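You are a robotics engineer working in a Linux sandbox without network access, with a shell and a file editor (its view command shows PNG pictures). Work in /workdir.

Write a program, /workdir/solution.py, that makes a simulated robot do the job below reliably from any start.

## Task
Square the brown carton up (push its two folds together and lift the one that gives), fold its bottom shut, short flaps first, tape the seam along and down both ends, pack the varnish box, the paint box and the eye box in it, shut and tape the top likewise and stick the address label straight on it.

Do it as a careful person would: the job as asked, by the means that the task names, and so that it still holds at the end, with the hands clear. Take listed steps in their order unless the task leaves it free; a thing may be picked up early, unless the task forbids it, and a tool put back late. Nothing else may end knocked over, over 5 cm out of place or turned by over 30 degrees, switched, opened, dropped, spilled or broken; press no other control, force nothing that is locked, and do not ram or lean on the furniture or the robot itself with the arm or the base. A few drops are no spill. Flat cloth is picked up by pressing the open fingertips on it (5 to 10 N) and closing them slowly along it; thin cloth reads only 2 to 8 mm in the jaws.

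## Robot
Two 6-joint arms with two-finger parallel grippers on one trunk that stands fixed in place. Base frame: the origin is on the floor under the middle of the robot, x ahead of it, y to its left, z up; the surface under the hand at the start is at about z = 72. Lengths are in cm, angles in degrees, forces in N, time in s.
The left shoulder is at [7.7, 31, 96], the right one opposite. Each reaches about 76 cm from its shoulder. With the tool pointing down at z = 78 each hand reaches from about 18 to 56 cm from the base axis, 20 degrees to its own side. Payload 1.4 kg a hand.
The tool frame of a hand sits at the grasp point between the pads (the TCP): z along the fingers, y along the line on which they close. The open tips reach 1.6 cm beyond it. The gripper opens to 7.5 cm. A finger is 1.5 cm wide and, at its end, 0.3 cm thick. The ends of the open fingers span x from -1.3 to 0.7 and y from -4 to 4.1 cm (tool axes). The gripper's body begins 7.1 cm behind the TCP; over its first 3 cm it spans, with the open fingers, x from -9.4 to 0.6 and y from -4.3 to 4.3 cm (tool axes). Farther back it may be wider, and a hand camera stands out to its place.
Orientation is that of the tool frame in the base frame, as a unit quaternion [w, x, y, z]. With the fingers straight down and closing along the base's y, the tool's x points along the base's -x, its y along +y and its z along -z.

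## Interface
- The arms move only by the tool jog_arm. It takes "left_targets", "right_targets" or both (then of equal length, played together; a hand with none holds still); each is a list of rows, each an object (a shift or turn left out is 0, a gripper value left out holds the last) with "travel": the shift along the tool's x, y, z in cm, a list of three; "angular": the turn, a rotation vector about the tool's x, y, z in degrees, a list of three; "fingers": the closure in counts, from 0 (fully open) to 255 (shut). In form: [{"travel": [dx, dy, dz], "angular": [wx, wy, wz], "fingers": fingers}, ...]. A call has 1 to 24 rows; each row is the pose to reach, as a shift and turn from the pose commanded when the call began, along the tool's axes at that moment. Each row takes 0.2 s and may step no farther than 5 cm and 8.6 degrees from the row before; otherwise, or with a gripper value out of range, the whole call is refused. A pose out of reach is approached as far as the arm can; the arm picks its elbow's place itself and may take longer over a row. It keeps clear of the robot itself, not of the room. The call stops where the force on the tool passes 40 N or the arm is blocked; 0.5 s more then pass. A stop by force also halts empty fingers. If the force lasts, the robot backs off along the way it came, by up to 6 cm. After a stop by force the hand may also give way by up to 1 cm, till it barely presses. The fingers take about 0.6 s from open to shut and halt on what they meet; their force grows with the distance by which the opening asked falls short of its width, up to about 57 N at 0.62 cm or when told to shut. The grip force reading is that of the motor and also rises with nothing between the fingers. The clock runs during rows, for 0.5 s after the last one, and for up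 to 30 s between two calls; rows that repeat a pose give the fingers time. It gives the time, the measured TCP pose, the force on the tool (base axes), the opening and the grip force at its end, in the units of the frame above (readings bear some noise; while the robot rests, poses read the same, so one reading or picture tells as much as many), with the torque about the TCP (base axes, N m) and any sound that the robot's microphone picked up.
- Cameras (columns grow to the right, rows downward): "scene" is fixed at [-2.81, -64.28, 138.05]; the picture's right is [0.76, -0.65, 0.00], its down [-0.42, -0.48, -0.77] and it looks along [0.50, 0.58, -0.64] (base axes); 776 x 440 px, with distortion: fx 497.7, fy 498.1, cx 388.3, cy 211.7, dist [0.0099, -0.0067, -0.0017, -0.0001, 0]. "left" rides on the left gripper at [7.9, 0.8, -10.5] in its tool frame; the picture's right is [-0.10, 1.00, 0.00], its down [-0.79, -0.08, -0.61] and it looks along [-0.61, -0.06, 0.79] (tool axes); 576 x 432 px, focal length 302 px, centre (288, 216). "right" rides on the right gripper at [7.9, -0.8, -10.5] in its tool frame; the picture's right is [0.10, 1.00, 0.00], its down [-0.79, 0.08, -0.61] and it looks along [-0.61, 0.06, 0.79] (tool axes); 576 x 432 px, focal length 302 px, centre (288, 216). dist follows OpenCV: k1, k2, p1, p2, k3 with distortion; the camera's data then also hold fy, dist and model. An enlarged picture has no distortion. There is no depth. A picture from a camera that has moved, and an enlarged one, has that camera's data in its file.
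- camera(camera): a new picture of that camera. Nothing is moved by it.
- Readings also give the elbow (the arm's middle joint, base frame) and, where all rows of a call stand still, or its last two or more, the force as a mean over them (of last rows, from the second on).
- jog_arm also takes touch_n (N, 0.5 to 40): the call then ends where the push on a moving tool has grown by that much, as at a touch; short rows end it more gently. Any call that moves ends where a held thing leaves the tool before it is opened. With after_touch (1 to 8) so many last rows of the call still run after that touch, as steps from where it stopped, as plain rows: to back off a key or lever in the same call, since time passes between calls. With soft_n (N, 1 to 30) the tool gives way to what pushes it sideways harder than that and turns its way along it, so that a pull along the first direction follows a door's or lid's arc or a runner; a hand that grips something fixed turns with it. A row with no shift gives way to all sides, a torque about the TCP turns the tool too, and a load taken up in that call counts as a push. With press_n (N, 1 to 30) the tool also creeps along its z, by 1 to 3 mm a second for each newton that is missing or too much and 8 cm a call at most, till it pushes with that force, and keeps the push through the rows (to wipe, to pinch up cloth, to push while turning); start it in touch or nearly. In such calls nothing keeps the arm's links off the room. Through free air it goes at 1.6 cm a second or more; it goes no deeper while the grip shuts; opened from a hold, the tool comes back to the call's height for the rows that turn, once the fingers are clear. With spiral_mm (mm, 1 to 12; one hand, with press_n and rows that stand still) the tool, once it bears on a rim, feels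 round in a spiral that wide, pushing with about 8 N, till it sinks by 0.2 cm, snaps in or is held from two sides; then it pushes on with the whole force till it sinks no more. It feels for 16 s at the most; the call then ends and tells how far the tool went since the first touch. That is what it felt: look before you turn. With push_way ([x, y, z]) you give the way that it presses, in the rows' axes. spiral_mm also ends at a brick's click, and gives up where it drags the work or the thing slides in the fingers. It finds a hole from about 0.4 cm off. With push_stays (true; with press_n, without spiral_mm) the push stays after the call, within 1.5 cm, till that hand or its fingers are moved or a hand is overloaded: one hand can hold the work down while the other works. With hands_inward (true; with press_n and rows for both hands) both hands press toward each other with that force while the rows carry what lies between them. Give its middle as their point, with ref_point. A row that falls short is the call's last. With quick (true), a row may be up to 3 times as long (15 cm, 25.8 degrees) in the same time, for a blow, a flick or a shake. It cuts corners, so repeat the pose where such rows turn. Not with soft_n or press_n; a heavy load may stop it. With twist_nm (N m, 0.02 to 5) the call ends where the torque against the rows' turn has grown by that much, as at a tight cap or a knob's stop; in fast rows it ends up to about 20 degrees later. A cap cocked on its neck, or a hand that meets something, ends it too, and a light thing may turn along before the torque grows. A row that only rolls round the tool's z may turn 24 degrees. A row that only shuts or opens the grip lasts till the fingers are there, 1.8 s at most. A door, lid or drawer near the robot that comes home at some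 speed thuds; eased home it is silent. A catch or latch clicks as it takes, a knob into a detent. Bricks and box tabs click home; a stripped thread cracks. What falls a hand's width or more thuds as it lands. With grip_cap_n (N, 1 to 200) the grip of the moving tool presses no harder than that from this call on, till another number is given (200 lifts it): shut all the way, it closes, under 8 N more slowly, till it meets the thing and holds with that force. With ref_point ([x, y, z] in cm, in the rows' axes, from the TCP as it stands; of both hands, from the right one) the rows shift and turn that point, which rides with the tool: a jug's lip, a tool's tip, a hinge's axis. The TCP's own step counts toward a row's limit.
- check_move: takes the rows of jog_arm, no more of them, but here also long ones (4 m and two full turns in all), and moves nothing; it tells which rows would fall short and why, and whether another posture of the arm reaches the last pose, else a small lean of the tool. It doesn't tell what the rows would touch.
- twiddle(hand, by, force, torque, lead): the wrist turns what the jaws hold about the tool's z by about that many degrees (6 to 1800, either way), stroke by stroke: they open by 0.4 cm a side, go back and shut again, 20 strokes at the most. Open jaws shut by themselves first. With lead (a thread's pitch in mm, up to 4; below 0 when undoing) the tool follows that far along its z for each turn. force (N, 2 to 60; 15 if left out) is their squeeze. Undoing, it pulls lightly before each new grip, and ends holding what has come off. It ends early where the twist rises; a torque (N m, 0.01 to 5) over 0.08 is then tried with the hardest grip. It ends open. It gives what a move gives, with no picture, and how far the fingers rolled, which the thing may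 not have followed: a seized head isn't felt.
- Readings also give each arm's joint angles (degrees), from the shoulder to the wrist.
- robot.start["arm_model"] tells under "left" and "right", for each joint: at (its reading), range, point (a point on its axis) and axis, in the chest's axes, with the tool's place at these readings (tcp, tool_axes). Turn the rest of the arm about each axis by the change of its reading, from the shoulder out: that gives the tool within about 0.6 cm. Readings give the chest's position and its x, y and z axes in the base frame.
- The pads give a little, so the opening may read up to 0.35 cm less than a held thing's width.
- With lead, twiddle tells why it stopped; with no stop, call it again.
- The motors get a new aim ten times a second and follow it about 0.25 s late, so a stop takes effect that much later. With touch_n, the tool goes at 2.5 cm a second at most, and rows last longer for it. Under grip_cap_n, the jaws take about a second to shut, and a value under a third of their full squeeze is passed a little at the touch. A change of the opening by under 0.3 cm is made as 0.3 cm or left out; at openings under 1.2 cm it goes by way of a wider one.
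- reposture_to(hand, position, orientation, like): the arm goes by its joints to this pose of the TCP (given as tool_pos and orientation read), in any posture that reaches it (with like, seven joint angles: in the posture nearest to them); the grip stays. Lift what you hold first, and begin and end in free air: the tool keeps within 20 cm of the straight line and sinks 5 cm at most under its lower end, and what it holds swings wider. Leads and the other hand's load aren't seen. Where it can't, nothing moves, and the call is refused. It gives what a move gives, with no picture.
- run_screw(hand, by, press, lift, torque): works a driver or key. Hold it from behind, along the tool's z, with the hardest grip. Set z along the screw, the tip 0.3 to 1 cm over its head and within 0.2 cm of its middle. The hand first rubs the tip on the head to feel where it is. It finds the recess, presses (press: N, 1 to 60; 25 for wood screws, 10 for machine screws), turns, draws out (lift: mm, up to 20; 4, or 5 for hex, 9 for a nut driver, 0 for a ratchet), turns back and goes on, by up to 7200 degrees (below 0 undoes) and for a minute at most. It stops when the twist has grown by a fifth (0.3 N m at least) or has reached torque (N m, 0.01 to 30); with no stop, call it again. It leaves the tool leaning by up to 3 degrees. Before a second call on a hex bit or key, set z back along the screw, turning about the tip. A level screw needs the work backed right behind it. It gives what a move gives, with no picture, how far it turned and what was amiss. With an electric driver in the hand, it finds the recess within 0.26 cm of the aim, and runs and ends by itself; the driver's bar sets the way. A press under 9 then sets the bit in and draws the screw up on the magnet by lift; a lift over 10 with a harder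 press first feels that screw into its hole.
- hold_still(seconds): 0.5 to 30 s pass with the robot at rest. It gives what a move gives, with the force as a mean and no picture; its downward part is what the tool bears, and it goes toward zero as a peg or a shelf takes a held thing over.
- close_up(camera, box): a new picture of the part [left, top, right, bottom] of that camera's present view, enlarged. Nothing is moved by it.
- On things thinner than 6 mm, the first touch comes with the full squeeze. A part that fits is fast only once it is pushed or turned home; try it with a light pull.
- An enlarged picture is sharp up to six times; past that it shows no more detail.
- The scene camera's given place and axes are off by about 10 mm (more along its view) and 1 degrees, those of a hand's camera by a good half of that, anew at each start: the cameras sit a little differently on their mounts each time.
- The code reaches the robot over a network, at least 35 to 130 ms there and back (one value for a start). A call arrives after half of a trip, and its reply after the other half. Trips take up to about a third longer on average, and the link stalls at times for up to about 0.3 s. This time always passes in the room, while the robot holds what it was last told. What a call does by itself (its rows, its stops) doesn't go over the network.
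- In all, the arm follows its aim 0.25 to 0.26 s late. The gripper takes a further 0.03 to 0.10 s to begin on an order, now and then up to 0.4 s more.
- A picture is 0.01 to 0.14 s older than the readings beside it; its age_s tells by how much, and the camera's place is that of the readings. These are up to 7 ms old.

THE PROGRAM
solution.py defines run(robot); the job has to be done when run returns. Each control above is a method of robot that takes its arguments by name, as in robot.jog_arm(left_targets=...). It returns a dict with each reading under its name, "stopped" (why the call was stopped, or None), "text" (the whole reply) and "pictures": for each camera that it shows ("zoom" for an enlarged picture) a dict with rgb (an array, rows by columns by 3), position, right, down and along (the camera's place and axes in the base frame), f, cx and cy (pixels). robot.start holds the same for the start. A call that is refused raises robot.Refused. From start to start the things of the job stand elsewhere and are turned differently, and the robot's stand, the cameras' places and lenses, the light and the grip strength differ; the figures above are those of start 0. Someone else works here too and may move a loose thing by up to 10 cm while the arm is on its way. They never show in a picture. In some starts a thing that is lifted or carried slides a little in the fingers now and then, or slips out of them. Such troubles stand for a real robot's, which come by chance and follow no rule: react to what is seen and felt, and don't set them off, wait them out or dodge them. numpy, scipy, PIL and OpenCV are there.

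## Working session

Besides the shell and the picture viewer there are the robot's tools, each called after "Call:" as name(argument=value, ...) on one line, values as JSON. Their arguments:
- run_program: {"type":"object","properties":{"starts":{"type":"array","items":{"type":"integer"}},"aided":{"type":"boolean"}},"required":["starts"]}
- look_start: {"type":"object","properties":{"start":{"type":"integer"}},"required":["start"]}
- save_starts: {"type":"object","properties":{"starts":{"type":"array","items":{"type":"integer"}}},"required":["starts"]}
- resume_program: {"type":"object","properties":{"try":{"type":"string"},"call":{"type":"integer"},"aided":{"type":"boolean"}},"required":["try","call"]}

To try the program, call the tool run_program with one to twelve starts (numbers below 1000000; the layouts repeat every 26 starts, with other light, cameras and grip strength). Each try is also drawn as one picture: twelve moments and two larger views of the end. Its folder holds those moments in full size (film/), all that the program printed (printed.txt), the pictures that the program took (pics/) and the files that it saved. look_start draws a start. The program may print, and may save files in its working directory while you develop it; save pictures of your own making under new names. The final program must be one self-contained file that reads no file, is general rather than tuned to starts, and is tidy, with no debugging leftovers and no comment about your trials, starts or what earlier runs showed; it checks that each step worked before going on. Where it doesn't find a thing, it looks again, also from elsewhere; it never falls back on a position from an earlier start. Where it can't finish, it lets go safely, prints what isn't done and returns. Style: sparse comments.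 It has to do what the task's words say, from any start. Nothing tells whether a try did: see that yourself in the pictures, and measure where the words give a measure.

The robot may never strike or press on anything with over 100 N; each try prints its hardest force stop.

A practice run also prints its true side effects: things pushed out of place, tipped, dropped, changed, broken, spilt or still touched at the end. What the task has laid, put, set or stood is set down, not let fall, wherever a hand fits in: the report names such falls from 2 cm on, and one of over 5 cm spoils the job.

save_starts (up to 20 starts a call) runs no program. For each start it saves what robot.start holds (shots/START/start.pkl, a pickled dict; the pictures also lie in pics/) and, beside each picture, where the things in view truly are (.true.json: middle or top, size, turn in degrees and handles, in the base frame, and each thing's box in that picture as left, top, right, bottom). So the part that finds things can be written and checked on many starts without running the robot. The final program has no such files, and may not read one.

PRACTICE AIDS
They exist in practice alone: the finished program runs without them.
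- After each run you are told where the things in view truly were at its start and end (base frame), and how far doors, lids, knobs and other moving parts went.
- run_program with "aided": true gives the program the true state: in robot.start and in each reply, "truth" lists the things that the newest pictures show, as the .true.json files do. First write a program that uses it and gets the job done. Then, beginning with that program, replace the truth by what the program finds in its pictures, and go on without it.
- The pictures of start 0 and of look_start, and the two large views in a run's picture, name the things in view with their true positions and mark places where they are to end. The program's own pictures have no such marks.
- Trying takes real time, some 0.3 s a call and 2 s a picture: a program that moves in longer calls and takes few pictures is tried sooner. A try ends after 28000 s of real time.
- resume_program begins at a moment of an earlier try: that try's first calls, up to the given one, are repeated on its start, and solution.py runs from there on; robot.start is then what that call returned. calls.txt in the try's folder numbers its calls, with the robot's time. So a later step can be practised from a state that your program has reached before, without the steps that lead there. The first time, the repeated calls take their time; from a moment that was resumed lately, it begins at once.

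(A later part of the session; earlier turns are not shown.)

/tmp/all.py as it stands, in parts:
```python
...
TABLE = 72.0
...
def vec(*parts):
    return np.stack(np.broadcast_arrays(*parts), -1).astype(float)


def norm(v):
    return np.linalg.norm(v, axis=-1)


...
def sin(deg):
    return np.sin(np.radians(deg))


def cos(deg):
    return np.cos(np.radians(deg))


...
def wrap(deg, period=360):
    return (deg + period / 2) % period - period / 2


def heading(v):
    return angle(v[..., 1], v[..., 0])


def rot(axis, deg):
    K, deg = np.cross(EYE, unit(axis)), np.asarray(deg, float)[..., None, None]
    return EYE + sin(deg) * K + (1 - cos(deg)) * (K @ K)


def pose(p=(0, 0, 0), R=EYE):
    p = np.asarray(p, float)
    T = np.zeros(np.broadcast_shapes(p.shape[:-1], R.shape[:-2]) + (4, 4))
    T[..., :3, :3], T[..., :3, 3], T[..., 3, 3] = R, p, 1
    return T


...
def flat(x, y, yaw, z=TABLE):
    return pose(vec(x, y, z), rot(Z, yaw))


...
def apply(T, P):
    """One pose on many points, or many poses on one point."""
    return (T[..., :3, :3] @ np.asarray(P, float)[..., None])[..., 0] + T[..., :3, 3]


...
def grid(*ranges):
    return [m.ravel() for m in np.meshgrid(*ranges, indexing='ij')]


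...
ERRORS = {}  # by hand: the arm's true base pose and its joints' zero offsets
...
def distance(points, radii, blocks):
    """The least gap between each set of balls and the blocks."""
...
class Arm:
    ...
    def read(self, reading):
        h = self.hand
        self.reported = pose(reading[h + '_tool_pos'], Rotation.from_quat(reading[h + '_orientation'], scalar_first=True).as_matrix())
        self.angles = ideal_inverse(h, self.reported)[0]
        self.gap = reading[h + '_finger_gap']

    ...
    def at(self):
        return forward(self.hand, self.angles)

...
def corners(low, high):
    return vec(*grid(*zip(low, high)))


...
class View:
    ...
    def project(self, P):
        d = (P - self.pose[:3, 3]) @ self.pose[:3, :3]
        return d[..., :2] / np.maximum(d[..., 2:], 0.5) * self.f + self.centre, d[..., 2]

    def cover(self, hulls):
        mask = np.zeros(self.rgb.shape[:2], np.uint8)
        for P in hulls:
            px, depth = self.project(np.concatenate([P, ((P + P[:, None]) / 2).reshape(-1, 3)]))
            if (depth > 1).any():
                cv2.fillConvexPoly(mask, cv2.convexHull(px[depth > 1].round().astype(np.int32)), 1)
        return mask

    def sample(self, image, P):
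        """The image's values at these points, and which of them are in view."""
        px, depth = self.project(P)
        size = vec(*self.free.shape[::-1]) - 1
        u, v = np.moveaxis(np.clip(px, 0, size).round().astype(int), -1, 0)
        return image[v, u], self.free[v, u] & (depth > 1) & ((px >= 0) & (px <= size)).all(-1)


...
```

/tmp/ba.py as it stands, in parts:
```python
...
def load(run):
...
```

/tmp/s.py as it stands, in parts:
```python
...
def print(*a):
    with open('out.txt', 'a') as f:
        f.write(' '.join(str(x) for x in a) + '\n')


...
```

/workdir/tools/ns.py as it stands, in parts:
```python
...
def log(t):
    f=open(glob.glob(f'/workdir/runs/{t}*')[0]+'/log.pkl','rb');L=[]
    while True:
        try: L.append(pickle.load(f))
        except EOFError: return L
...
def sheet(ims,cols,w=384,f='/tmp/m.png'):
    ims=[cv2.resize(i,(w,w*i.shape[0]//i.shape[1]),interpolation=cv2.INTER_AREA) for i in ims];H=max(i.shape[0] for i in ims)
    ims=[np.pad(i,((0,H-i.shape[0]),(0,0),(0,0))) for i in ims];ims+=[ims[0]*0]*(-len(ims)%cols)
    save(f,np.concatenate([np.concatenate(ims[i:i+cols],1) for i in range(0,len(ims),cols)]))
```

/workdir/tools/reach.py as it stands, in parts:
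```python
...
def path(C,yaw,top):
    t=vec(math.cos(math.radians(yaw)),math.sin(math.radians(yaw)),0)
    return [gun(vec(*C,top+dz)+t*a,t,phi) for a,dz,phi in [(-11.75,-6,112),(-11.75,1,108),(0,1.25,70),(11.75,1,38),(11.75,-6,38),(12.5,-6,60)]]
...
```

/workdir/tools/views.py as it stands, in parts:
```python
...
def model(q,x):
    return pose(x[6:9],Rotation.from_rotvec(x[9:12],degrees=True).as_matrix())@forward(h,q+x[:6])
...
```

View /tmp/m.png

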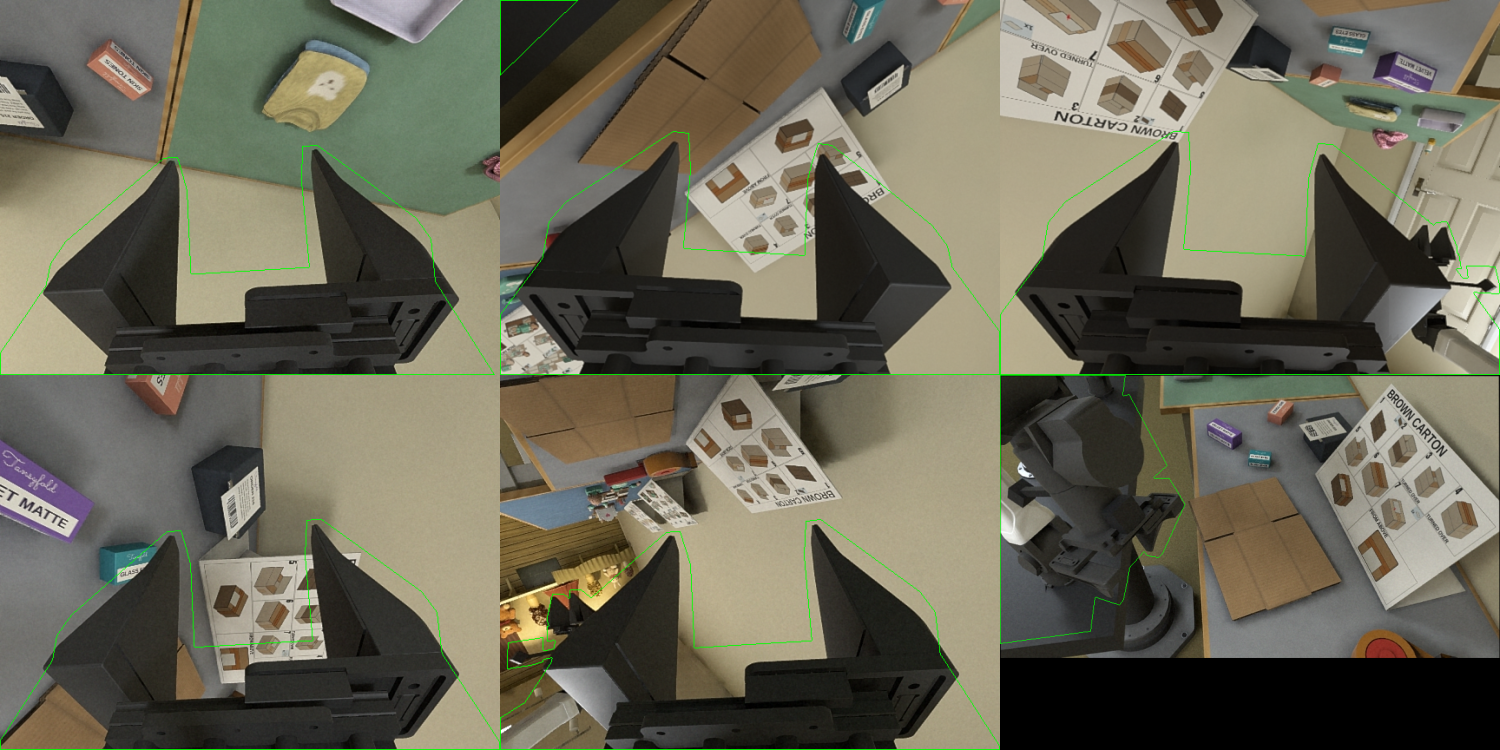

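```bash
cd /workdir && cat >> tools/ns.py <<'E'
def cal(s):
    V,mounts,E,P=pickle.load(open(f'/workdir/cache/cal{s}.pkl','rb'));ERRORS.update(E)
    return V,mounts,P,{t['name']:t for v in V for t in v.truth or []}
E
cat > /tmp/a.py <<'E'
import sys; sys.path.insert(0,'/workdir/tools')
from ns import *
def chroma(rgb):
    L=np.log(rgb.astype(float)+6);return vec(L[...,0]-L[...,1],L[...,2]-L[...,1],L.mean(-1))
for s in '33 26 27 29 38 46'.split():
    V,m,P,T=cal(s)
    def on(t,lo,hi): return apply(flat(*t['centre'][:2],t['yaw'],t['centre'][2]),vec(*grid(*[np.linspace(a,b,9 if a!=b else 1) for a,b in zip(lo,hi)])))
    S={'table':vec(*grid(np.arange(36,60,2.),np.arange(-50,26,2.),[72.]))}
    c=T['brown carton inside'];K=flat(*c['top'][:2],c['yaw']+90,72.9);S['card']=apply(K,vec(*grid(np.arange(-6,15),np.arange(-23,9),[0])))
    for n in('varnish box','paint box','eye box'):
        h=np.array(T[n]['size'])/2;S[n[:4]]=on(T[n],(-h[0]*.8,-h[1]*.8,h[2]),h*(.8,.8,1))
    t=T['red tape gun'];S['hand']=on(t,(-13,-2,1),(-5,-1.4,1));S['roll']=on(t,(7.2,-.5,2.3),(7.8,2,2.3))
    S['label']=on(T['address label'],(-3,-5,0),(3,5,0))
    for cam in('left','right','scene'):
        o=s+' '+cam[0]
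        for n,Pp in S.items():
            a=np.concatenate([(lambda r:r[0][r[1]])(v.sample(chroma(v.rgb),Pp)) for v in V if v.camera==cam])
            if n in('varn','pain','eye ') and len(a): d=norm(a[:,:2]-ref[:2]);a=a[d>=np.median(d)]
            if len(a)<5: o+=' |'+' '*15;continue
            md=np.median(a,0)
            if n=='table': ref=md.copy()
            else: md=md-ref
            o+=' |%4.0f %4.0f %4.0f '%tuple(md*100)
        print(o)
print(list(S))
E
python3 /tmp/a.py
```

```text
33 l |   8   -7  471  |  20  -32   -2  |  24   40   -8  |  34  -17   24  | -44    3   -2  |  90  -11  -58  |  14  -13  -11  |   0   -4   47 
33 r |  17   -6  468  |  11  -32   -4  |  14   45    7  |  14  -17   20  | -26    4   13  |  85  -16  -34  |  27  -65   -7  |  -9   -4   48 
33 s |  20   -8  463  |   7  -31   -6  |  11   50   -2  |  23  -16   18  | -68    8   -5  |  86  -14  -52  |  25  -71  -20  | -13   -4   46 
26 l |   5   -6  468  |  18  -29   -3  |  22   48    1  |  33  -15   20  | -51    7    7  |  92  -14  -78  |  38  -17   -8  |  -1   -5   43 
26 r |  20  -10  476  |  11  -30   -6  |  12   46    5  |  24  -13   30  | -56    6   13  |  91  -15  -40  |  90  -17  -38  | -10   -2   52 
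26 s |   6   -3  484  |  20  -33   -8  |  23   44  -13  |                |                | 102  -18  -45  |  99  -21  -46  |               
27 l |   3   -2  462  |  20  -31   -4  |  20   40   -2  |  39  -18    3  | -42    4   -5  |  96  -13  -80  |  26  -34   12  |   0   -5   45 
27 r |   4   -3  461  |  20  -33  -11  |  14   26    9  |  33  -17   18  | -52    4   -7  | 100  -16  -47  |  41  -74  -23  |   0   -5   53 
27 s |   3   -4  461  |  20  -31  -12  |   7   16    4  |                |                |                |  41  -78  -28  |  -0   -3   46 
29 l |  12   -5  479  |  11  -28   -5  |  14   51   -2  |  27  -14   19  | -53    5   -9  |  84   -9  -77  |  14  -26   -3  |  -9   -0   53 
29 r |  20  -21  476  |   2  -11   -9  |  -1   53  -12  | -13   16   22  | -77   24  -15  |  80    5  -41  |  21  -49  -17  | -18   16   49 
29 s |  21  -15  481  |   3  -18   -8  |   6   59   -9  |  19   -3   17  | -65   15  -15  |  80    2  -43  |  21  -61  -16  | -17    8   47 
38 l |   4   -6  483  |  18  -31    1  |  21   41   -7  |  34  -17   18  | -62    6   -9  |  96  -14  -82  |  21  -29   10  |   1   -5   45 
38 r |   8   -6  499  |  18  -31   -3  |  16   36    8  |  33  -17   15  | -38    5   13  |  93  -13  -56  |  63  -61  -34  |  -2   -4   48 
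38 s |  20  -31  484  |   3   -5   -0  |                |                |                |  85   14  -41  |  23  -50  -26  | -15   21   41 
46 l |   9   -7  462  |  13  -29   -5  |  15   48    8  |  27  -15   27  | -63    7    2  |  69   -2  -34  |  17  -28   -7  |  -7   -1   59 
46 r |  20  -30  467  |   2   -6  -10  |  -3   62    7  | -15   21   51  | -68   32    2  |  80   11  -37  |  27  -36  -16  | -17   21   46 
46 s |   7   -4  464  |  14  -31   -7  |  15   49    3  |  21  -14   19  | -70    7  -11  |                |  34  -73  -24  |  -6   -5   37 
['table', 'card', 'varn', 'pain', 'eye ', 'hand', 'roll', 'label']
```

```bash
cd /workdir && cat > src/e_fit.py <<'E'


# ----------------------------------------------------------- model fitting

# Log red over green, log blue over green and log brightness, against the table's grey; then their spreads.
COLOURS = dict(card=(0.21, -0.33, -0.2, 0.06, 0.09, 0.5), purple=(0.22, 0.45, -0.1, 0.12, 0.2, 0.5), salmon=(0.38, -0.17, 0.05, 0.1, 0.07, 0.4),
               teal=(-0.55, 0.06, -0.1, 0.25, 0.1, 0.5), red=(0.95, -0.15, -0.6, 0.2, 0.15, 0.5), orange=(0.45, -0.75, -0.4, 0.12, 0.2, 0.5),
               white=(0.02, -0.06, 0.5, 0.06, 0.08, 0.14), dark=(-0.04, 0.03, -1.1, 0.12, 0.12, 0.35), grey=(0, 0, -0.1, 0.06, 0.08, 0.25),
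               wall=(0.07, -0.24, 0.35, 0.04, 0.08, 0.3), floor=(0.12, -0.5, -0.5, 0.06, 0.13, 0.5), wood=(0.25, -0.58, 0.05, 0.06, 0.1, 0.4))


def tones(rgb):
    L = np.log(rgb.astype(np.float32) + 6)
    return np.stack([L[..., 0] - L[..., 1], L[..., 2] - L[..., 1], L.mean(-1)], -1)


def table_grey(views):
    points = vec(*grid(np.arange(30, 64, 1.5), np.arange(-66, 36, 1.5), [TABLE]))
    seen = np.concatenate([values[ok] for values, ok in (v.sample(tones(v.rgb), points) for v in views)])
    grey = np.median(seen, 0) * Z
    for reach in (0.2, 0.12, 0.08):
        near = seen[norm((seen - grey) * (1, 1, 0.2)) < reach]
        grey = np.median(near, 0) if len(near) > 20 else grey
    return grey.astype(np.float32)


def likeness(tone, colour, unsure=()):
    """From 1 where a pixel has that colour to -1 where it has another, but 0 for the unsure ones."""
    cost = {n: (((tone - np.float32(c[:3])) / np.float32(c[3:])) ** 2).sum(-1) for n, c in COLOURS.items()}
    rival = np.minimum(np.min([c for n, c in cost.items() if n != colour and n not in unsure], 0), 14)
    odds = np.clip((rival - cost[colour]) / 4, -1, 1)
    for n in unsure:
        odds = np.where(cost[n] < rival, np.maximum(odds, 0), odds)
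    return odds


class Patch:
    """The part of a view round some points, at about `grain` cm a pixel, ready to score outlines against."""

    def __init__(self, view, points, colours, grain, hidden):
        px, depth = view.project(points)
        self.view, self.zoom = view, max(1, round(grain * view.f / max(np.median(depth), 10)))
        size = np.array(view.free.shape[::-1])
        self.low = np.clip(px.min(0) - 6, 0, size - 4 * self.zoom).astype(int)
        self.size = np.maximum((np.minimum(px.max(0) + 6, size) - self.low) // self.zoom, 4).astype(int)
        (u0, v0), (u1, v1) = self.low, self.low + self.size * self.zoom
        shrink = lambda image: cv2.resize(image[v0:v1, u0:u1].astype(np.float32), self.size, interpolation=cv2.INTER_AREA)
        tone, free = tones(cv2.GaussianBlur(shrink(view.rgb), (0, 0), 0.6)), shrink(view.free & (view.cover(hidden) == 0)) > 0.99
        self.cm = self.zoom * np.median(depth) / view.f
        self.odds = [(likeness(tone - view.grey, *c) * free).astype(np.float32) for c in colours]
        self.free, self.edges = free.astype(np.float32), []
        for axis in (0, 1):
            step = norm(np.diff(tone, axis=axis))
            step = step / (0.02 + cv2.GaussianBlur(step, (0, 0), 2.5))
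            self.edges.append((step - cv2.GaussianBlur(step, (0, 0), 5) - 0.1) * (free[1:] & free[:-1] if axis == 0 else free[:, 1:] & free[:, :-1]))

    def drawn(self, faces, ranks):
        """Maps of face numbers for N sets of faces. Faces seen from behind come first, then those seen from outside."""
        px = ((self.view.project(faces)[0] - self.low + 0.5) / self.zoom - 0.5) * 16
        facing = np.sign((np.cross(faces[:, :, 1] - faces[:, :, 0], faces[:, :, 2] - faces[:, :, 1]) * (self.view.pose[:3, 3] - faces[:, :, 0])).sum(-1))
        for polygons, order in zip(np.clip(px, -1e6, 1e6).round().astype(np.int32), np.argsort(facing * ranks, 1).tolist()):
            ids = np.zeros(self.size[::-1], np.uint8)
            for k in order:
                cv2.fillConvexPoly(ids, polygons[k], k + 1, cv2.LINE_8, 4)
            yield ids

    def score(self, parts):
        total = lambda image, mask: cv2.sumElems(cv2.copyTo(image, mask))[0]
        return sum(np.array([total(odds, ids) * self.cm ** 2 + 0.5 * self.cm * (total(self.edges[0], ids[1:] ^ ids[:-1]) + total(self.edges[1], ids[:, 1:] ^ ids[:, :-1]))
                             for ids in self.drawn(*part)]) for odds, part in zip(self.odds, parts))

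    def areas(self, parts):
        """How many square cm of a model are in view, and the sum of their likeness."""
        masks = [next(self.drawn(*part)) > 0 for part in parts]
        return sum(vec(self.free[m].sum(), odds[m].sum()) for m, odds in zip(masks, self.odds)) * self.cm ** 2


def fit(views, model, colours, guess, spread, grains=(0.6, 0.15), tries=300, hidden=(), scan=()):
    """The parameters with which a model best matches the views, the area of it in view and its mean likeness there."""
    rng = np.random.default_rng(0)
    guess, spread = np.array(guess, float), np.array(spread, float)
    best, cloud = guess, guess + spread * rng.uniform(-2, 2, (tries, len(guess)))
    for grain in grains:
        points = np.concatenate([faces.reshape(-1, 3) for faces, _ in model(cloud[:100])])
        points = np.concatenate([points + d for d in corners((-1, -1, -1), (1, 1, 1))])
        patches = [Patch(v, points, colours, grain, hidden) for v in views]

        def scores(P):
            parts = model(P)
            return sum(p.score(parts) for p in patches) - 0.5 * (((P - guess) / np.maximum(spread, 1e-9)) ** 2).sum(1)

        for turn in range(8):
            cloud = np.concatenate([cloud, [best]])
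            elite = cloud[np.argsort(-scores(cloud))[:14]]
            best = elite[0]
            if turn == 3:
                for k in scan:
                    row = np.tile(best, (41, 1))
                    row[1:, k] = guess[k] + spread[k] * np.linspace(-2, 2, 40)
                    moved = row[scores(row).argmax()] - best
                    best, elite = best + moved, elite + moved
            a, b = elite[rng.integers(0, 14, (2, 70))]
            cloud = elite[rng.integers(0, 3 + 4 * (turn < 2), 70)] + rng.uniform(0.2, 0.9, (70, 1)) * (a - b)
            cloud += rng.normal(size=cloud.shape) * np.minimum(spread, 6 * grain * 0.7 ** turn * steps(model, best)) * rng.uniform(0, 0.5, (70, 1))
        cloud = best + rng.normal(size=cloud.shape) * np.minimum(spread, 0.7 * grain * steps(model, best))
    area, like = sum(p.areas(model(best[None])) for p in patches)
    return best, area, like / max(area, 1)


def steps(model, x):
    """For each parameter, the change that moves the model's outline by 1 cm."""
    faces = np.concatenate([faces for faces, _ in model(x + np.eye(len(x) + 1, len(x)) * 0.01)], 1)
    return 0.01 / np.maximum(norm(faces[:-1] - faces[-1]).max((1, 2)), 1e-6)


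# ------------------------------------------------------------------ shapes

def placed(T, faces):
    return faces @ np.swapaxes(T[:, None, :3, :3], -1, -2) + T[:, None, None, :3, 3]


def cuboid(low, high):
    return corners(low, high)[[(0, 1, 3, 2), (4, 6, 7, 5), (0, 4, 5, 1), (2, 3, 7, 6), (0, 2, 6, 4), (1, 5, 7, 3)]]


def drum(x, y, radius, low, high):
    ring = lambda z, shift: vec(x + radius * cos(np.arange(0, 360, 22.5) + shift), y + radius * sin(np.arange(0, 360, 22.5) + shift), z)
    return np.stack([ring(low, 0), ring(high, 0)])


def lying(*parts):
    """The model of a rigid thing on the table, by x, y, yaw and the table's height."""
    return lambda P: [(placed(flat(*P.T), faces), 1) for faces in parts]


BOXES = {'varnish box': ((10.5, 4.3, 4.3), 'purple'), 'paint box': ((9, 5, 3.2), 'salmon'), 'eye box': ((6.2, 4, 2.8), 'teal')}
E
cat > /tmp/a.py <<'E'
import sys; sys.path.insert(0,'/workdir/tools')
from ns import *
V,m,P,T=cal(33)
names=list(COLOURS);pal=np.array([(170,110,50),(130,0,200),(255,140,140),(0,200,200),(255,0,0),(255,160,0),(255,255,255),(20,20,60),(120,120,120),(230,230,150),(80,100,0),(255,255,0),(255,0,255)],np.uint8)
ims=[]
for s,idx in((33,(4,10,23)),(29,(1,11,16)),(38,(3,13,23))):
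    V,m,P,T=cal(s)
    for i in idx:
        v=V[i];g=table_grey([w for w in V if w.camera==v.camera]);t=tones(cv2.GaussianBlur(v.rgb,(0,0),.6))-g
        c=np.array([(((t-c[:3])/c[3:])**2).sum(-1) for c in COLOURS.values()]+[0*t[...,0]+14]).argmin(0)
        ims+=[v.rgb,pal[c]*v.free[...,None]]
sheet(ims,6,300)
E
python3 /tmp/a.py
```

```text
(no output)
```

View /tmp/m.png

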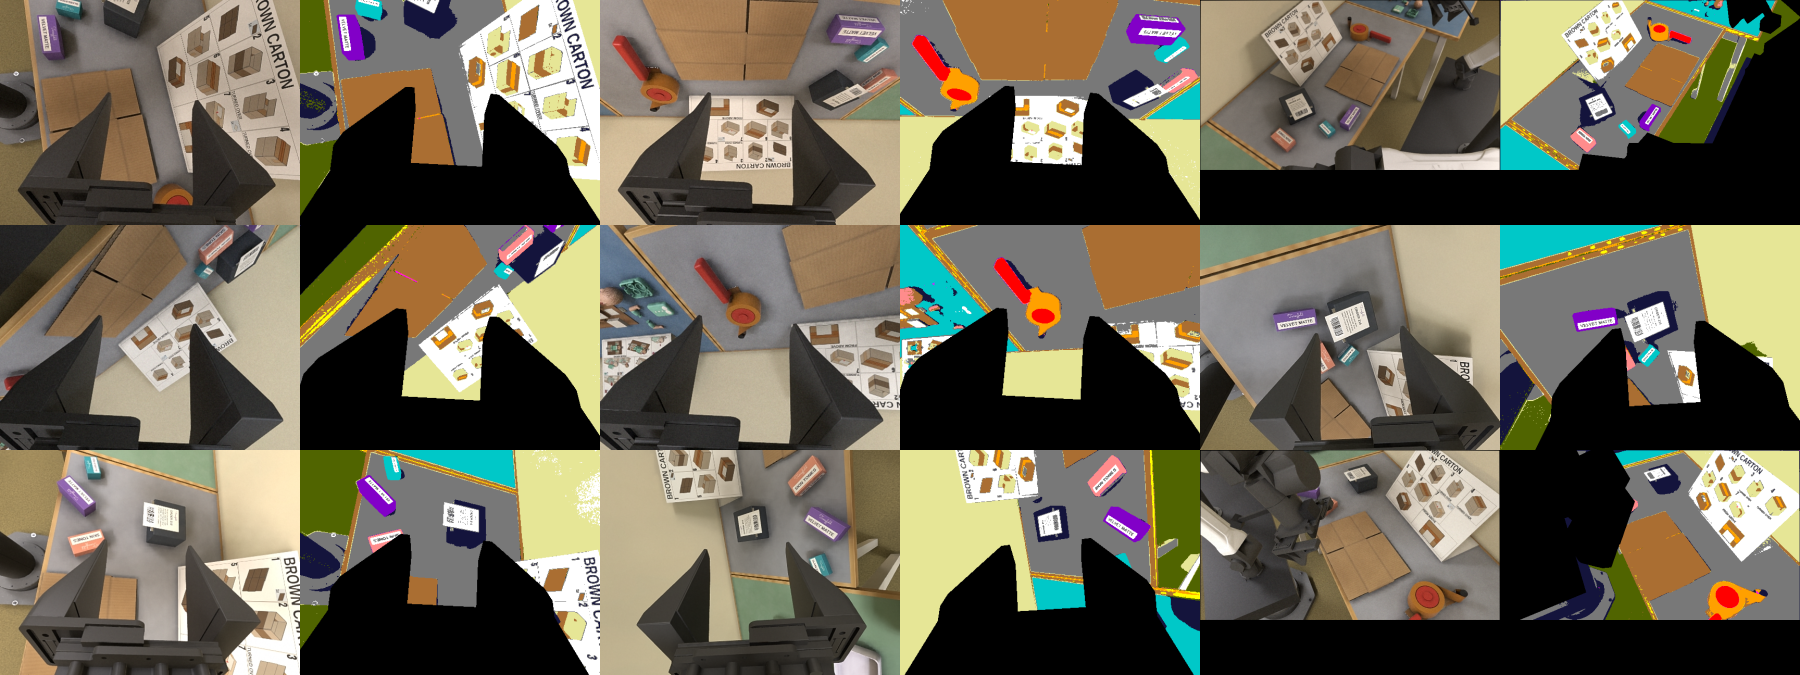

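```bash
cd /workdir && cat > /tmp/a.py <<'E'
import sys; sys.path.insert(0,'/workdir/tools')
from ns import *
for s in (33,29,38,26):
    V,m,P,T=cal(s);y=T['gift tray']['centre'][1];x=T['gift tray']['centre'][0]
    for n,cam,Pp in(('green','left',vec(*grid(np.arange(x+8,x+12),np.arange(y-16,y-11),[72]))),('blue','right',vec(*grid(np.arange(x+5,x+25),np.arange(y-150,y-143),[72]))),('wood','right',vec(*grid([x-.5],np.arange(-40,10),[72]))),('floor','right',vec(*grid([x-8],np.arange(-40,10),[72])))):
        W=[v for v in V if v.camera==cam];g=table_grey(W)
        a=np.concatenate([(lambda r:r[0][r[1]])(v.sample(tones(v.rgb)-g,Pp)) for v in W]);print(s,n,np.percentile(a,[25,50,75],axis=0).T.ravel() if len(a) else 0)
    teal=T['eye box'];Pp=apply(flat(*teal['centre'][:2],teal['yaw'],74.8),vec(*grid(np.arange(-2.5,3,.5),np.arange(-1.5,2,.5),[0])));W=[v for v in V if v.camera=='left'];g=table_grey(W)
    a=np.concatenate([(lambda r:r[0][r[1]])(v.sample(tones(v.rgb)-g,Pp)) for v in W]);a=a[a[:,0]<-.2];print(s,'teal',np.percentile(a,[10,50,90],axis=0).T.ravel())
ims=[]
for s in (33,29,38):
    V,m,P,T=cal(s);Pp=vec(*grid(np.arange(80,10,-.25),np.arange(50,-90,-.25),[72])).reshape(280,560,3)
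    A=np.array([np.where(r[1][...,None],r[0],np.nan) for r in (v.sample(v.rgb.astype(np.float32)/np.exp(table_grey([w for w in V if w.camera==v.camera])[2])*120,Pp) for v in V)])
    ims.append(np.nan_to_num(np.nanmedian(A,0)).clip(0,255).astype(np.uint8));print(T['gift tray']['centre'])
sheet(ims,3,560)
E
python3 /tmp/a.py 2>/dev/null
```

```text
33 green [-0.19 -0.19 -0.18 -0.19 -0.18 -0.18 -0.    0.02  0.08]
33 blue [-0.34 -0.27 -0.19 -0.13 -0.08  0.12 -0.42 -0.21  0.01]
33 wood [ 0.19  0.21  0.23 -0.43 -0.38 -0.35 -0.05  0.01  0.06]
33 floor [ 0.05  0.09  0.11 -0.38 -0.35 -0.15 -0.79 -0.36 -0.24]
33 teal [-0.75 -0.49 -0.27 -0.02  0.01  0.05 -0.39 -0.11  0.13]
29 green [-0.2  -0.19 -0.19 -0.18 -0.18 -0.17 -0.08  0.    0.04]
29 blue [-0.32 -0.24 -0.2  -0.12  0.07  0.15 -0.43 -0.23 -0.08]
29 wood [ 0.13  0.19  0.22 -0.38 -0.31 -0.19 -0.23 -0.14 -0.06]
29 floor [ 0.02  0.07  0.09 -0.35 -0.28 -0.07 -1.45 -0.34 -0.24]
29 teal [-0.63 -0.43 -0.24 -0.04  0.    0.02 -0.39 -0.19  0.02]
38 green [-0.19 -0.18 -0.17 -0.18 -0.17 -0.16 -0.02 -0.    0.01]
38 blue [-0.32 -0.22 -0.2  -0.1   0.    0.15 -0.41 -0.14  0.05]
38 wood [ 0.17  0.18  0.2  -0.37 -0.33 -0.31 -0.11 -0.04  0.07]
38 floor [-0.01  0.07  0.09 -0.35 -0.19  0.   -1.14 -0.19 -0.12]
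38 teal [-0.8  -0.58 -0.31  0.01  0.04  0.07 -0.23 -0.12  0.03]
26 green [-0.2  -0.19 -0.19 -0.18 -0.18 -0.17 -0.    0.02  0.1 ]
26 blue [-0.34 -0.21 -0.18 -0.1  -0.07  0.15 -0.36 -0.13  0.01]
26 wood [ 0.03  0.08  0.09 -0.37 -0.23 -0.04 -1.26 -0.74 -0.16]
26 floor [ 0.07  0.08  0.09 -0.33 -0.28 -0.19 -1.41 -0.14 -0.11]
26 teal [-0.76 -0.52 -0.25  0.01  0.04  0.06 -0.12 -0.01  0.17]
[35.3, 60.0, 73.7]
[30.3, 65.0, 73.7]
[30.3, 55.0, 73.7]
```

View /tmp/m.png

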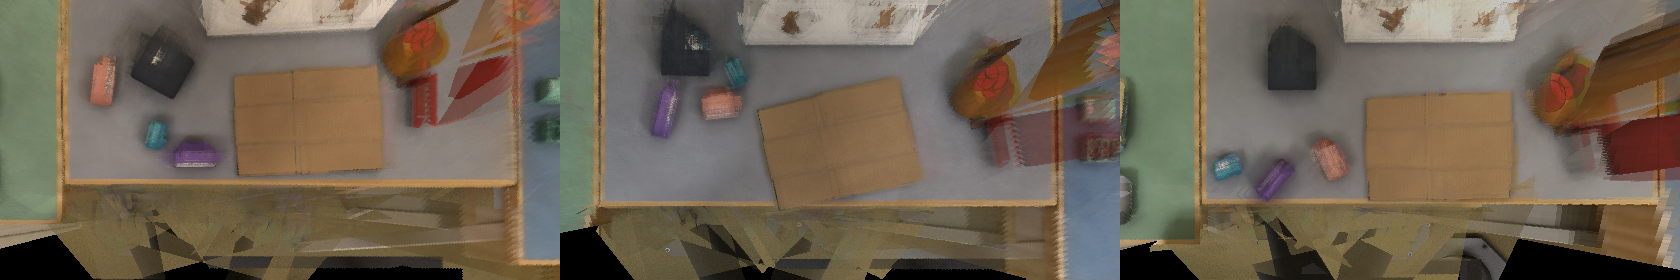

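```bash
cd /workdir && python3 - <<'E'
s=open('src/e_fit.py').read()
s=s.replace("teal=(-0.55, 0.06, -0.1, 0.25, 0.1, 0.5)","teal=(-0.55, 0.03, -0.1, 0.22, 0.05, 0.5)")
s=s.replace("floor=(0.12, -0.5, -0.5, 0.06, 0.13, 0.5), wood=(0.25, -0.58, 0.05, 0.06, 0.1, 0.4))","floor=(0.08, -0.38, -0.4, 0.04, 0.1, 0.4), green=(-0.19, -0.18, -0.1, 0.06, 0.07, 0.4),\n               blue=(-0.28, 0.17, -0.1, 0.08, 0.06, 0.4))")
a=s.index("# ------------------------------------------------------------------ shapes")
s=s[:a]+'''def showing(views, point, count):
    """The views that show the surroundings of a point best."""
    around = point + corners((-3, -3, 0), (3, 3, 2))
    worth = [v.sample(v.free, around)[1].mean() ** 2 * v.f * (v.pose[2, 3] - point[2]) / norm(v.pose[:3, 3] - point) ** 2 for v in views]
    return [views[i] for i in np.argsort(worth)[::-1][:count] if worth[i] > 0]


def locate(views, colour, height, radius, ruled_out=()):
    """Where on the table the views agree most on a colour."""
    points = vec(*np.meshgrid(np.arange(10.0, 82), np.arange(-80.0, 55), indexing='ij'), TABLE + height)
    votes, seen = np.zeros((2,) + points.shape[:2])
    for v in views:
        tone, ok = v.sample(tones(v.rgb) - v.grey, points)
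        votes, seen = votes + ok * (likeness(tone, *colour) + 0.5), seen + ok
    votes = (votes / (seen + 0.5)) * (distance(points[:, :, None], 0, ruled_out) > 0)
    return points.reshape(-1, 3)[cv2.GaussianBlur(votes, (0, 0), radius).argmax()]


# ------------------------------------------------------------------ shapes

def placed(T, faces):
    return faces @ np.swapaxes(T[:, None, :3, :3], -1, -2) + T[:, None, None, :3, 3]


def cuboid(low, high):
    return corners(low, high)[np.array([(0, 1, 3, 2), (4, 6, 7, 5), (0, 4, 5, 1), (2, 3, 7, 6), (0, 2, 6, 4), (1, 5, 7, 3)])]


def discs(x, y, radius, *heights):
    around = np.arange(0, 360, 18)
    return np.array([vec(x + radius * cos(around), y + radius * sin(around), z) for z in heights])


class Thing:
    """A rigid thing, in a frame on the table under it: coloured parts to know it by, and bounds to keep off."""

    def __init__(self, name, low, high, parts, sign, yaws):
        self.name, self.low, self.high, self.sign, self.yaws = name, vec(*low), vec(*high), sign, yaws
        self.faces, self.colours = [p[0] for p in parts], [p[1:] for p in parts]
        self.at = None

    def model(self, frames):
        return lambda P: [(placed(frames(P), faces), 1 + np.arange(len(faces)) / 99) for faces in self.faces]

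    def block(self):
        return block(self.at @ pose((self.low + self.high) / 2), self.high - self.low)

    def hull(self):
        return apply(self.at, corners(self.low, self.high))

    def find(self, views, others=(), lift=0.0):
        """Look for it all over the table. True if it was found."""
        part, (x, y, height), radius = self.sign
        spot = locate(views, self.colours[part], height, radius, [t.block() for t in others])
        views = showing(views, spot, 7)
        if not views:
            return False
        frames = lambda P: flat(P[:, 0], P[:, 1], P[:, 2], TABLE + P[:, 3]) @ pose(vec(-x, -y, 0))
        P, area, like = fit(views, self.model(frames), self.colours, (*spot[:2], self.yaws[0], 0), (radius / 2, radius / 2, self.yaws[1] / 2, lift))
        self.quality = area, like
        if area < 0.4 * np.prod((self.high - self.low)[:2]) or like < 0.25:
            return False
        self.at = frames(P[None])[0]
        return True


def box(name, colour, *size):
    low, high = vec(-size[0] / 2, -size[1] / 2, 0), vec(size[0] / 2, size[1] / 2, size[2])
    return Thing(name, low, high, [(cuboid(low, high), colour, ('white', 'grey', 'wall'))], (0, (0, 0, size[2] * 0.7), 2), (0, 90))


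def things():
    slope = pose(vec(-9.65, 0, 0), rot(Y, 20))
    found = [Thing('flat carton', (-12.55, -25.6, 0), (12.55, 10.6, 1.2), [(cuboid((-12.55, -25.6, 0), (12.55, 10.6, 1.05)), 'card')], (0, (0, -7.5, 1), 8), (0, 50)),
             Thing('leaflet', (-9.65, -21, 0), (9.65, 21, 26.5), [(apply(slope, cuboid((0, -21, 0), (0, 21, 28.2))[:1]), 'white', ('card', 'wall', 'orange'))], (0, (-5, 0, 13), 8), (0, 30)),
             Thing('label feeder', (-8.3, -6, 0), (5.9, 6, 7.5), [(cuboid((-8.3, -3.8, 7.5), (3.1, 3.8, 7.5))[5:], 'white', ('grey', 'dark')),
                                                                 (cuboid((-5, -5.2, 0), (5.9, 5.2, 7.4)), 'dark', ('white', 'grey'))], (1, (0, 0, 3), 4), (0, 50)),
             Thing('tape gun', (-15.35, -6.25, 0), (15.35, 6.25, 5.8), [(cuboid((-15.35, -2.8, 1), (-2.5, -0.65, 4.7)), 'red'), (discs(3.4, 0.8, 5.45, 0.6, 5.3), 'orange', ('red',))],
                   (1, (3.4, 0.8, 3), 4), (0, 180)),
             box('varnish box', 'purple', 10.5, 4.3, 4.3), box('paint box', 'salmon', 9, 5, 3.2), box('eye box', 'teal', 6.2, 4, 2.8)]
    return {t.name: t for t in found}
'''
open('src/e_fit.py','w').write(s)
E
cat >> tools/ns.py <<'E'
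def outline(v,parts,im=None,col=(0,255,0),k=1):
    im=cv2.resize(v.rgb,None,fx=k,fy=k,interpolation=cv2.INTER_CUBIC) if im is None else im
    for faces,_ in parts:
        px,d=v.project(faces[0])
        if (d>1).all(): cv2.polylines(im,list((((px+.5)*k-.5)*16).round().astype(np.int32)),True,col,1,cv2.LINE_AA,4)
    return im
def crop(v,im,P,k=1,m=15):
    px=v.project(P.reshape(-1,3))[0];c=(px.min(0)+px.max(0))/2;r=max(np.ptp(px,axis=0))/2+m
    return cv2.warpAffine(im,np.array([[1,0,-(c[0]-r)*k],[0,1,-(c[1]-r)*k]]).round(),(int(2*r*k),)*2)
def truth_frames(T):
    o={}
    c=T['brown carton inside'];o['flat carton']=flat(*c['top'][:2],c['yaw']+90)@pose(vec(4.5,0,0))
    for n,k,d in(('leaflet','leaflet',90),('label feeder','address label',90),('tape gun','red tape gun',0),*[(b,b,0) for b in('varnish box','paint box','eye box')]):
        if k in T: o[n]=flat(*T[k]['centre'][:2],T[k]['yaw']+d)@pose(vec(2.6*(n=='label feeder'),0,0))
    return o
E
cat > /tmp/a.py <<'E'
import sys; sys.path.insert(0,'/workdir/tools')
from ns import *
ims=[]
for s in sys.argv[1:]:
    V,m,P,T=cal(s);G=truth_frames(T)
    for c in m:
        g=table_grey([w for w in V if w.camera==c])
        for v in V:
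            if v.camera==c: v.grey=g
    S=things();done=[]
    for n,t in S.items():
        t0=time.time();ok=t.find(V,done,0.6)
        if not ok: print(s,n,'NOT FOUND',t.quality);continue
        done.append(t);e=t.at[:3,3]-G[n][:3,3] if n in G else t.at[:3,3]
        print(s,n.ljust(13),e,'%.1f'%wrap(heading(t.at[:3,0])-heading(G.get(n,pose())[:3,0]),180),np.round(t.quality,2),'%.1fs'%(time.time()-t0),t.at[:2,3].round())
        if s==sys.argv[1]:
            parts=t.model(lambda P:t.at[None])(0)
            for v in showing(V,t.hull().mean(0),3): ims.append(crop(v,outline(v,parts,k=2),t.hull(),2))
sheet(ims,7,260)
E
python3 /tmp/a.py 33 29 38
```

```text
33 flat carton   [-0.47 -0.74 -0.64] 1.0 [4733.75    0.96] 0.9s [ 49. -19.]
33 leaflet       [ 0.69 -0.84 -0.42] -3.7 [5710.1     0.58] 0.9s [ 83. -23.]
33 label feeder  [-0.46 -0.38 -0.41] -0.2 [1559.9     0.59] 1.0s [63. 10.]Traceback (most recent call last):
  File "/tmp/a.py", line 12, in <module>
    t0=time.time();ok=t.find(V,done,0.6)
                      ~~~~~~^^^^^^^^^^^^
  File "/tmp/all.py", line 750, in find
    P, area, like = fit(views, self.model(frames), self.colours, (*spot[:2], self.yaws[0], 0), (radius / 2, radius / 2, self.yaws[1] / 2, lift))
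                    ~~~^^^^^^^^^^^^^^^^^^^^^^^^^^^^^^^^^^^^^^^^^^^^^^^^^^^^^^^^^^^^^^^^^^^^^^^^^^^^^^^^^^^^^^^^^^^^^^^^^^^^^^^^^^^^^^^^^^^^^^^^^
  File "/tmp/all.py", line 680, in fit
    cloud += rng.normal(size=cloud.shape) * np.minimum(spread, 6 * grain * 0.7 ** turn * steps(model, best)) * rng.uniform(0, 0.5, (70, 1))
                                                                                         ~~~~~^^^^^^^^^^^^^
  File "/tmp/all.py", line 688, in steps
    faces = np.concatenate([faces for faces, _ in model(x + np.eye(len(x) + 1, len(x)) * 0.01)], 1)
ValueError: all the input array dimensions except for the concatenation axis must match exactly, but along dimension 2, the array at index 0 has size 4 and the array at index 1 has size 20
```

View /tmp/m.png

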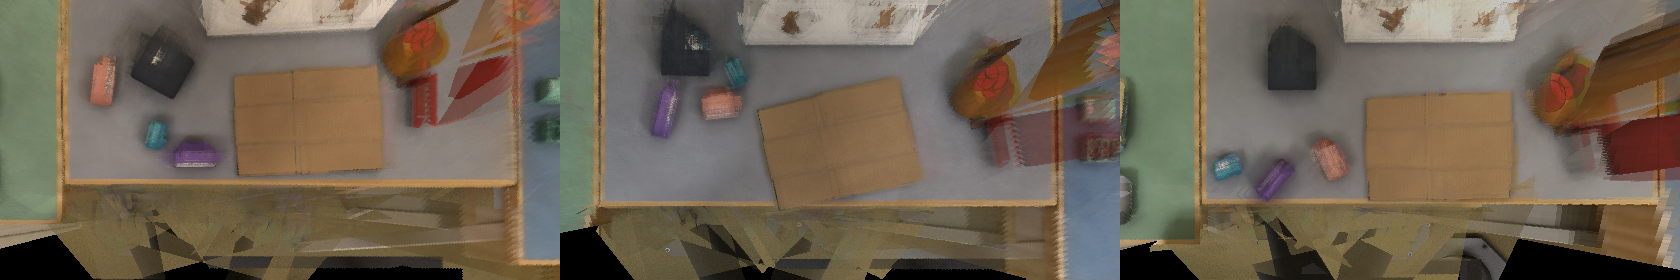

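```bash
cd /workdir && python3 - <<'E'
s=open('src/e_fit.py').read()
s=s.replace('''    faces = np.concatenate([faces for faces, _ in model(x + np.eye(len(x) + 1, len(x)) * 0.01)], 1)
    return 0.01 / np.maximum(norm(faces[:-1] - faces[-1]).max((1, 2)), 1e-6)''','''    moves = [norm(faces[:-1] - faces[-1]).max((1, 2)) for faces, _ in model(x + np.eye(len(x) + 1, len(x)) * 0.01)]
    return 0.01 / np.maximum(np.max(moves, 0), 1e-6)''')
open('src/e_fit.py','w').write(s)
E
python3 /tmp/a.py 33 29 38 && echo ok
```

```text
33 flat carton   [-0.47 -0.74 -0.64] 1.0 [4733.75    0.96] 0.9s [ 49. -19.]
33 leaflet       [ 0.69 -0.84 -0.42] -3.7 [5710.1     0.58] 0.8s [ 83. -23.]
33 label feeder  [-0.46 -0.38 -0.41] -0.2 [1559.9     0.59] 0.9s [63. 10.]
33 tape gun      [-0.27 -0.38 -0.38] -0.5 [697.81   0.54] 0.7s [ 63. -52.]
33 varnish box   [-0.56 -0.36 -0.23] -0.4 [464.71   0.72] 0.6s [41.  1.]
33 paint box     [-0.46 -0.19 -0.42] 0.2 [393.13   0.65] 0.6s [59. 25.]
33 eye box       [-0.57 -0.35 -0.32] -0.2 [233.81   0.73] 0.6s [46. 11.]
29 flat carton   [-1.01 -0.07  0.25] 0.4 [4460.35    0.96] 0.9s [ 42. -12.]
29 leaflet       [-0.23 -0.52  4.63] -10.2 [6330.74    0.55] 0.8s [ 79. -18.]
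29 label feeder  [-0.83  0.23 -0.04] -0.0 [1449.82    0.62] 0.9s [66. 19.]
29 tape gun      [-0.67  0.05  0.1 ] -1.2 [668.     0.53] 0.7s [ 52. -54.]
29 varnish box   [-1.    0.26  0.  ] 0.0 [420.32   0.75] 0.6s [51. 24.]
29 paint box     [-1.01  0.04  0.07] 0.4 [400.83   0.61] 0.5s [53. 10.]
29 eye box       [-26.91  19.25   2.45] 36.2 [248.63   0.61] 0.5s [35. 25.]
38 flat carton   [-0.56 -0.3  -0.17] 1.5 [4120.73    0.96] 0.9s [ 43. -22.]
38 leaflet       [12.67 60.1   3.86] 20.4 [5446.66    0.86] 0.7s [92. 33.]
38 label feeder  [-0.17  0.04 -0.17] -0.0 [1379.73    0.69] 0.9s [63.  7.]
38 tape gun      [-0.01 -0.24  0.11] -1.5 [591.55   0.51] 0.7s [ 50. -60.]
38 varnish box   [-0.57 -0.01 -0.03] -0.3 [465.69   0.72] 0.6s [35. 11.]
38 paint box     [-0.48 -0.08 -0.05] -0.6 [439.38   0.6 ] 0.6s [40. -2.]
38 eye box       [-0.51  0.16 -0.07] -0.8 [241.12   0.82] 0.6s [38. 23.]
ok
```

```bash
cd /workdir && python3 /tmp/a.py 29 >/dev/null
```

```text
(no output)
```

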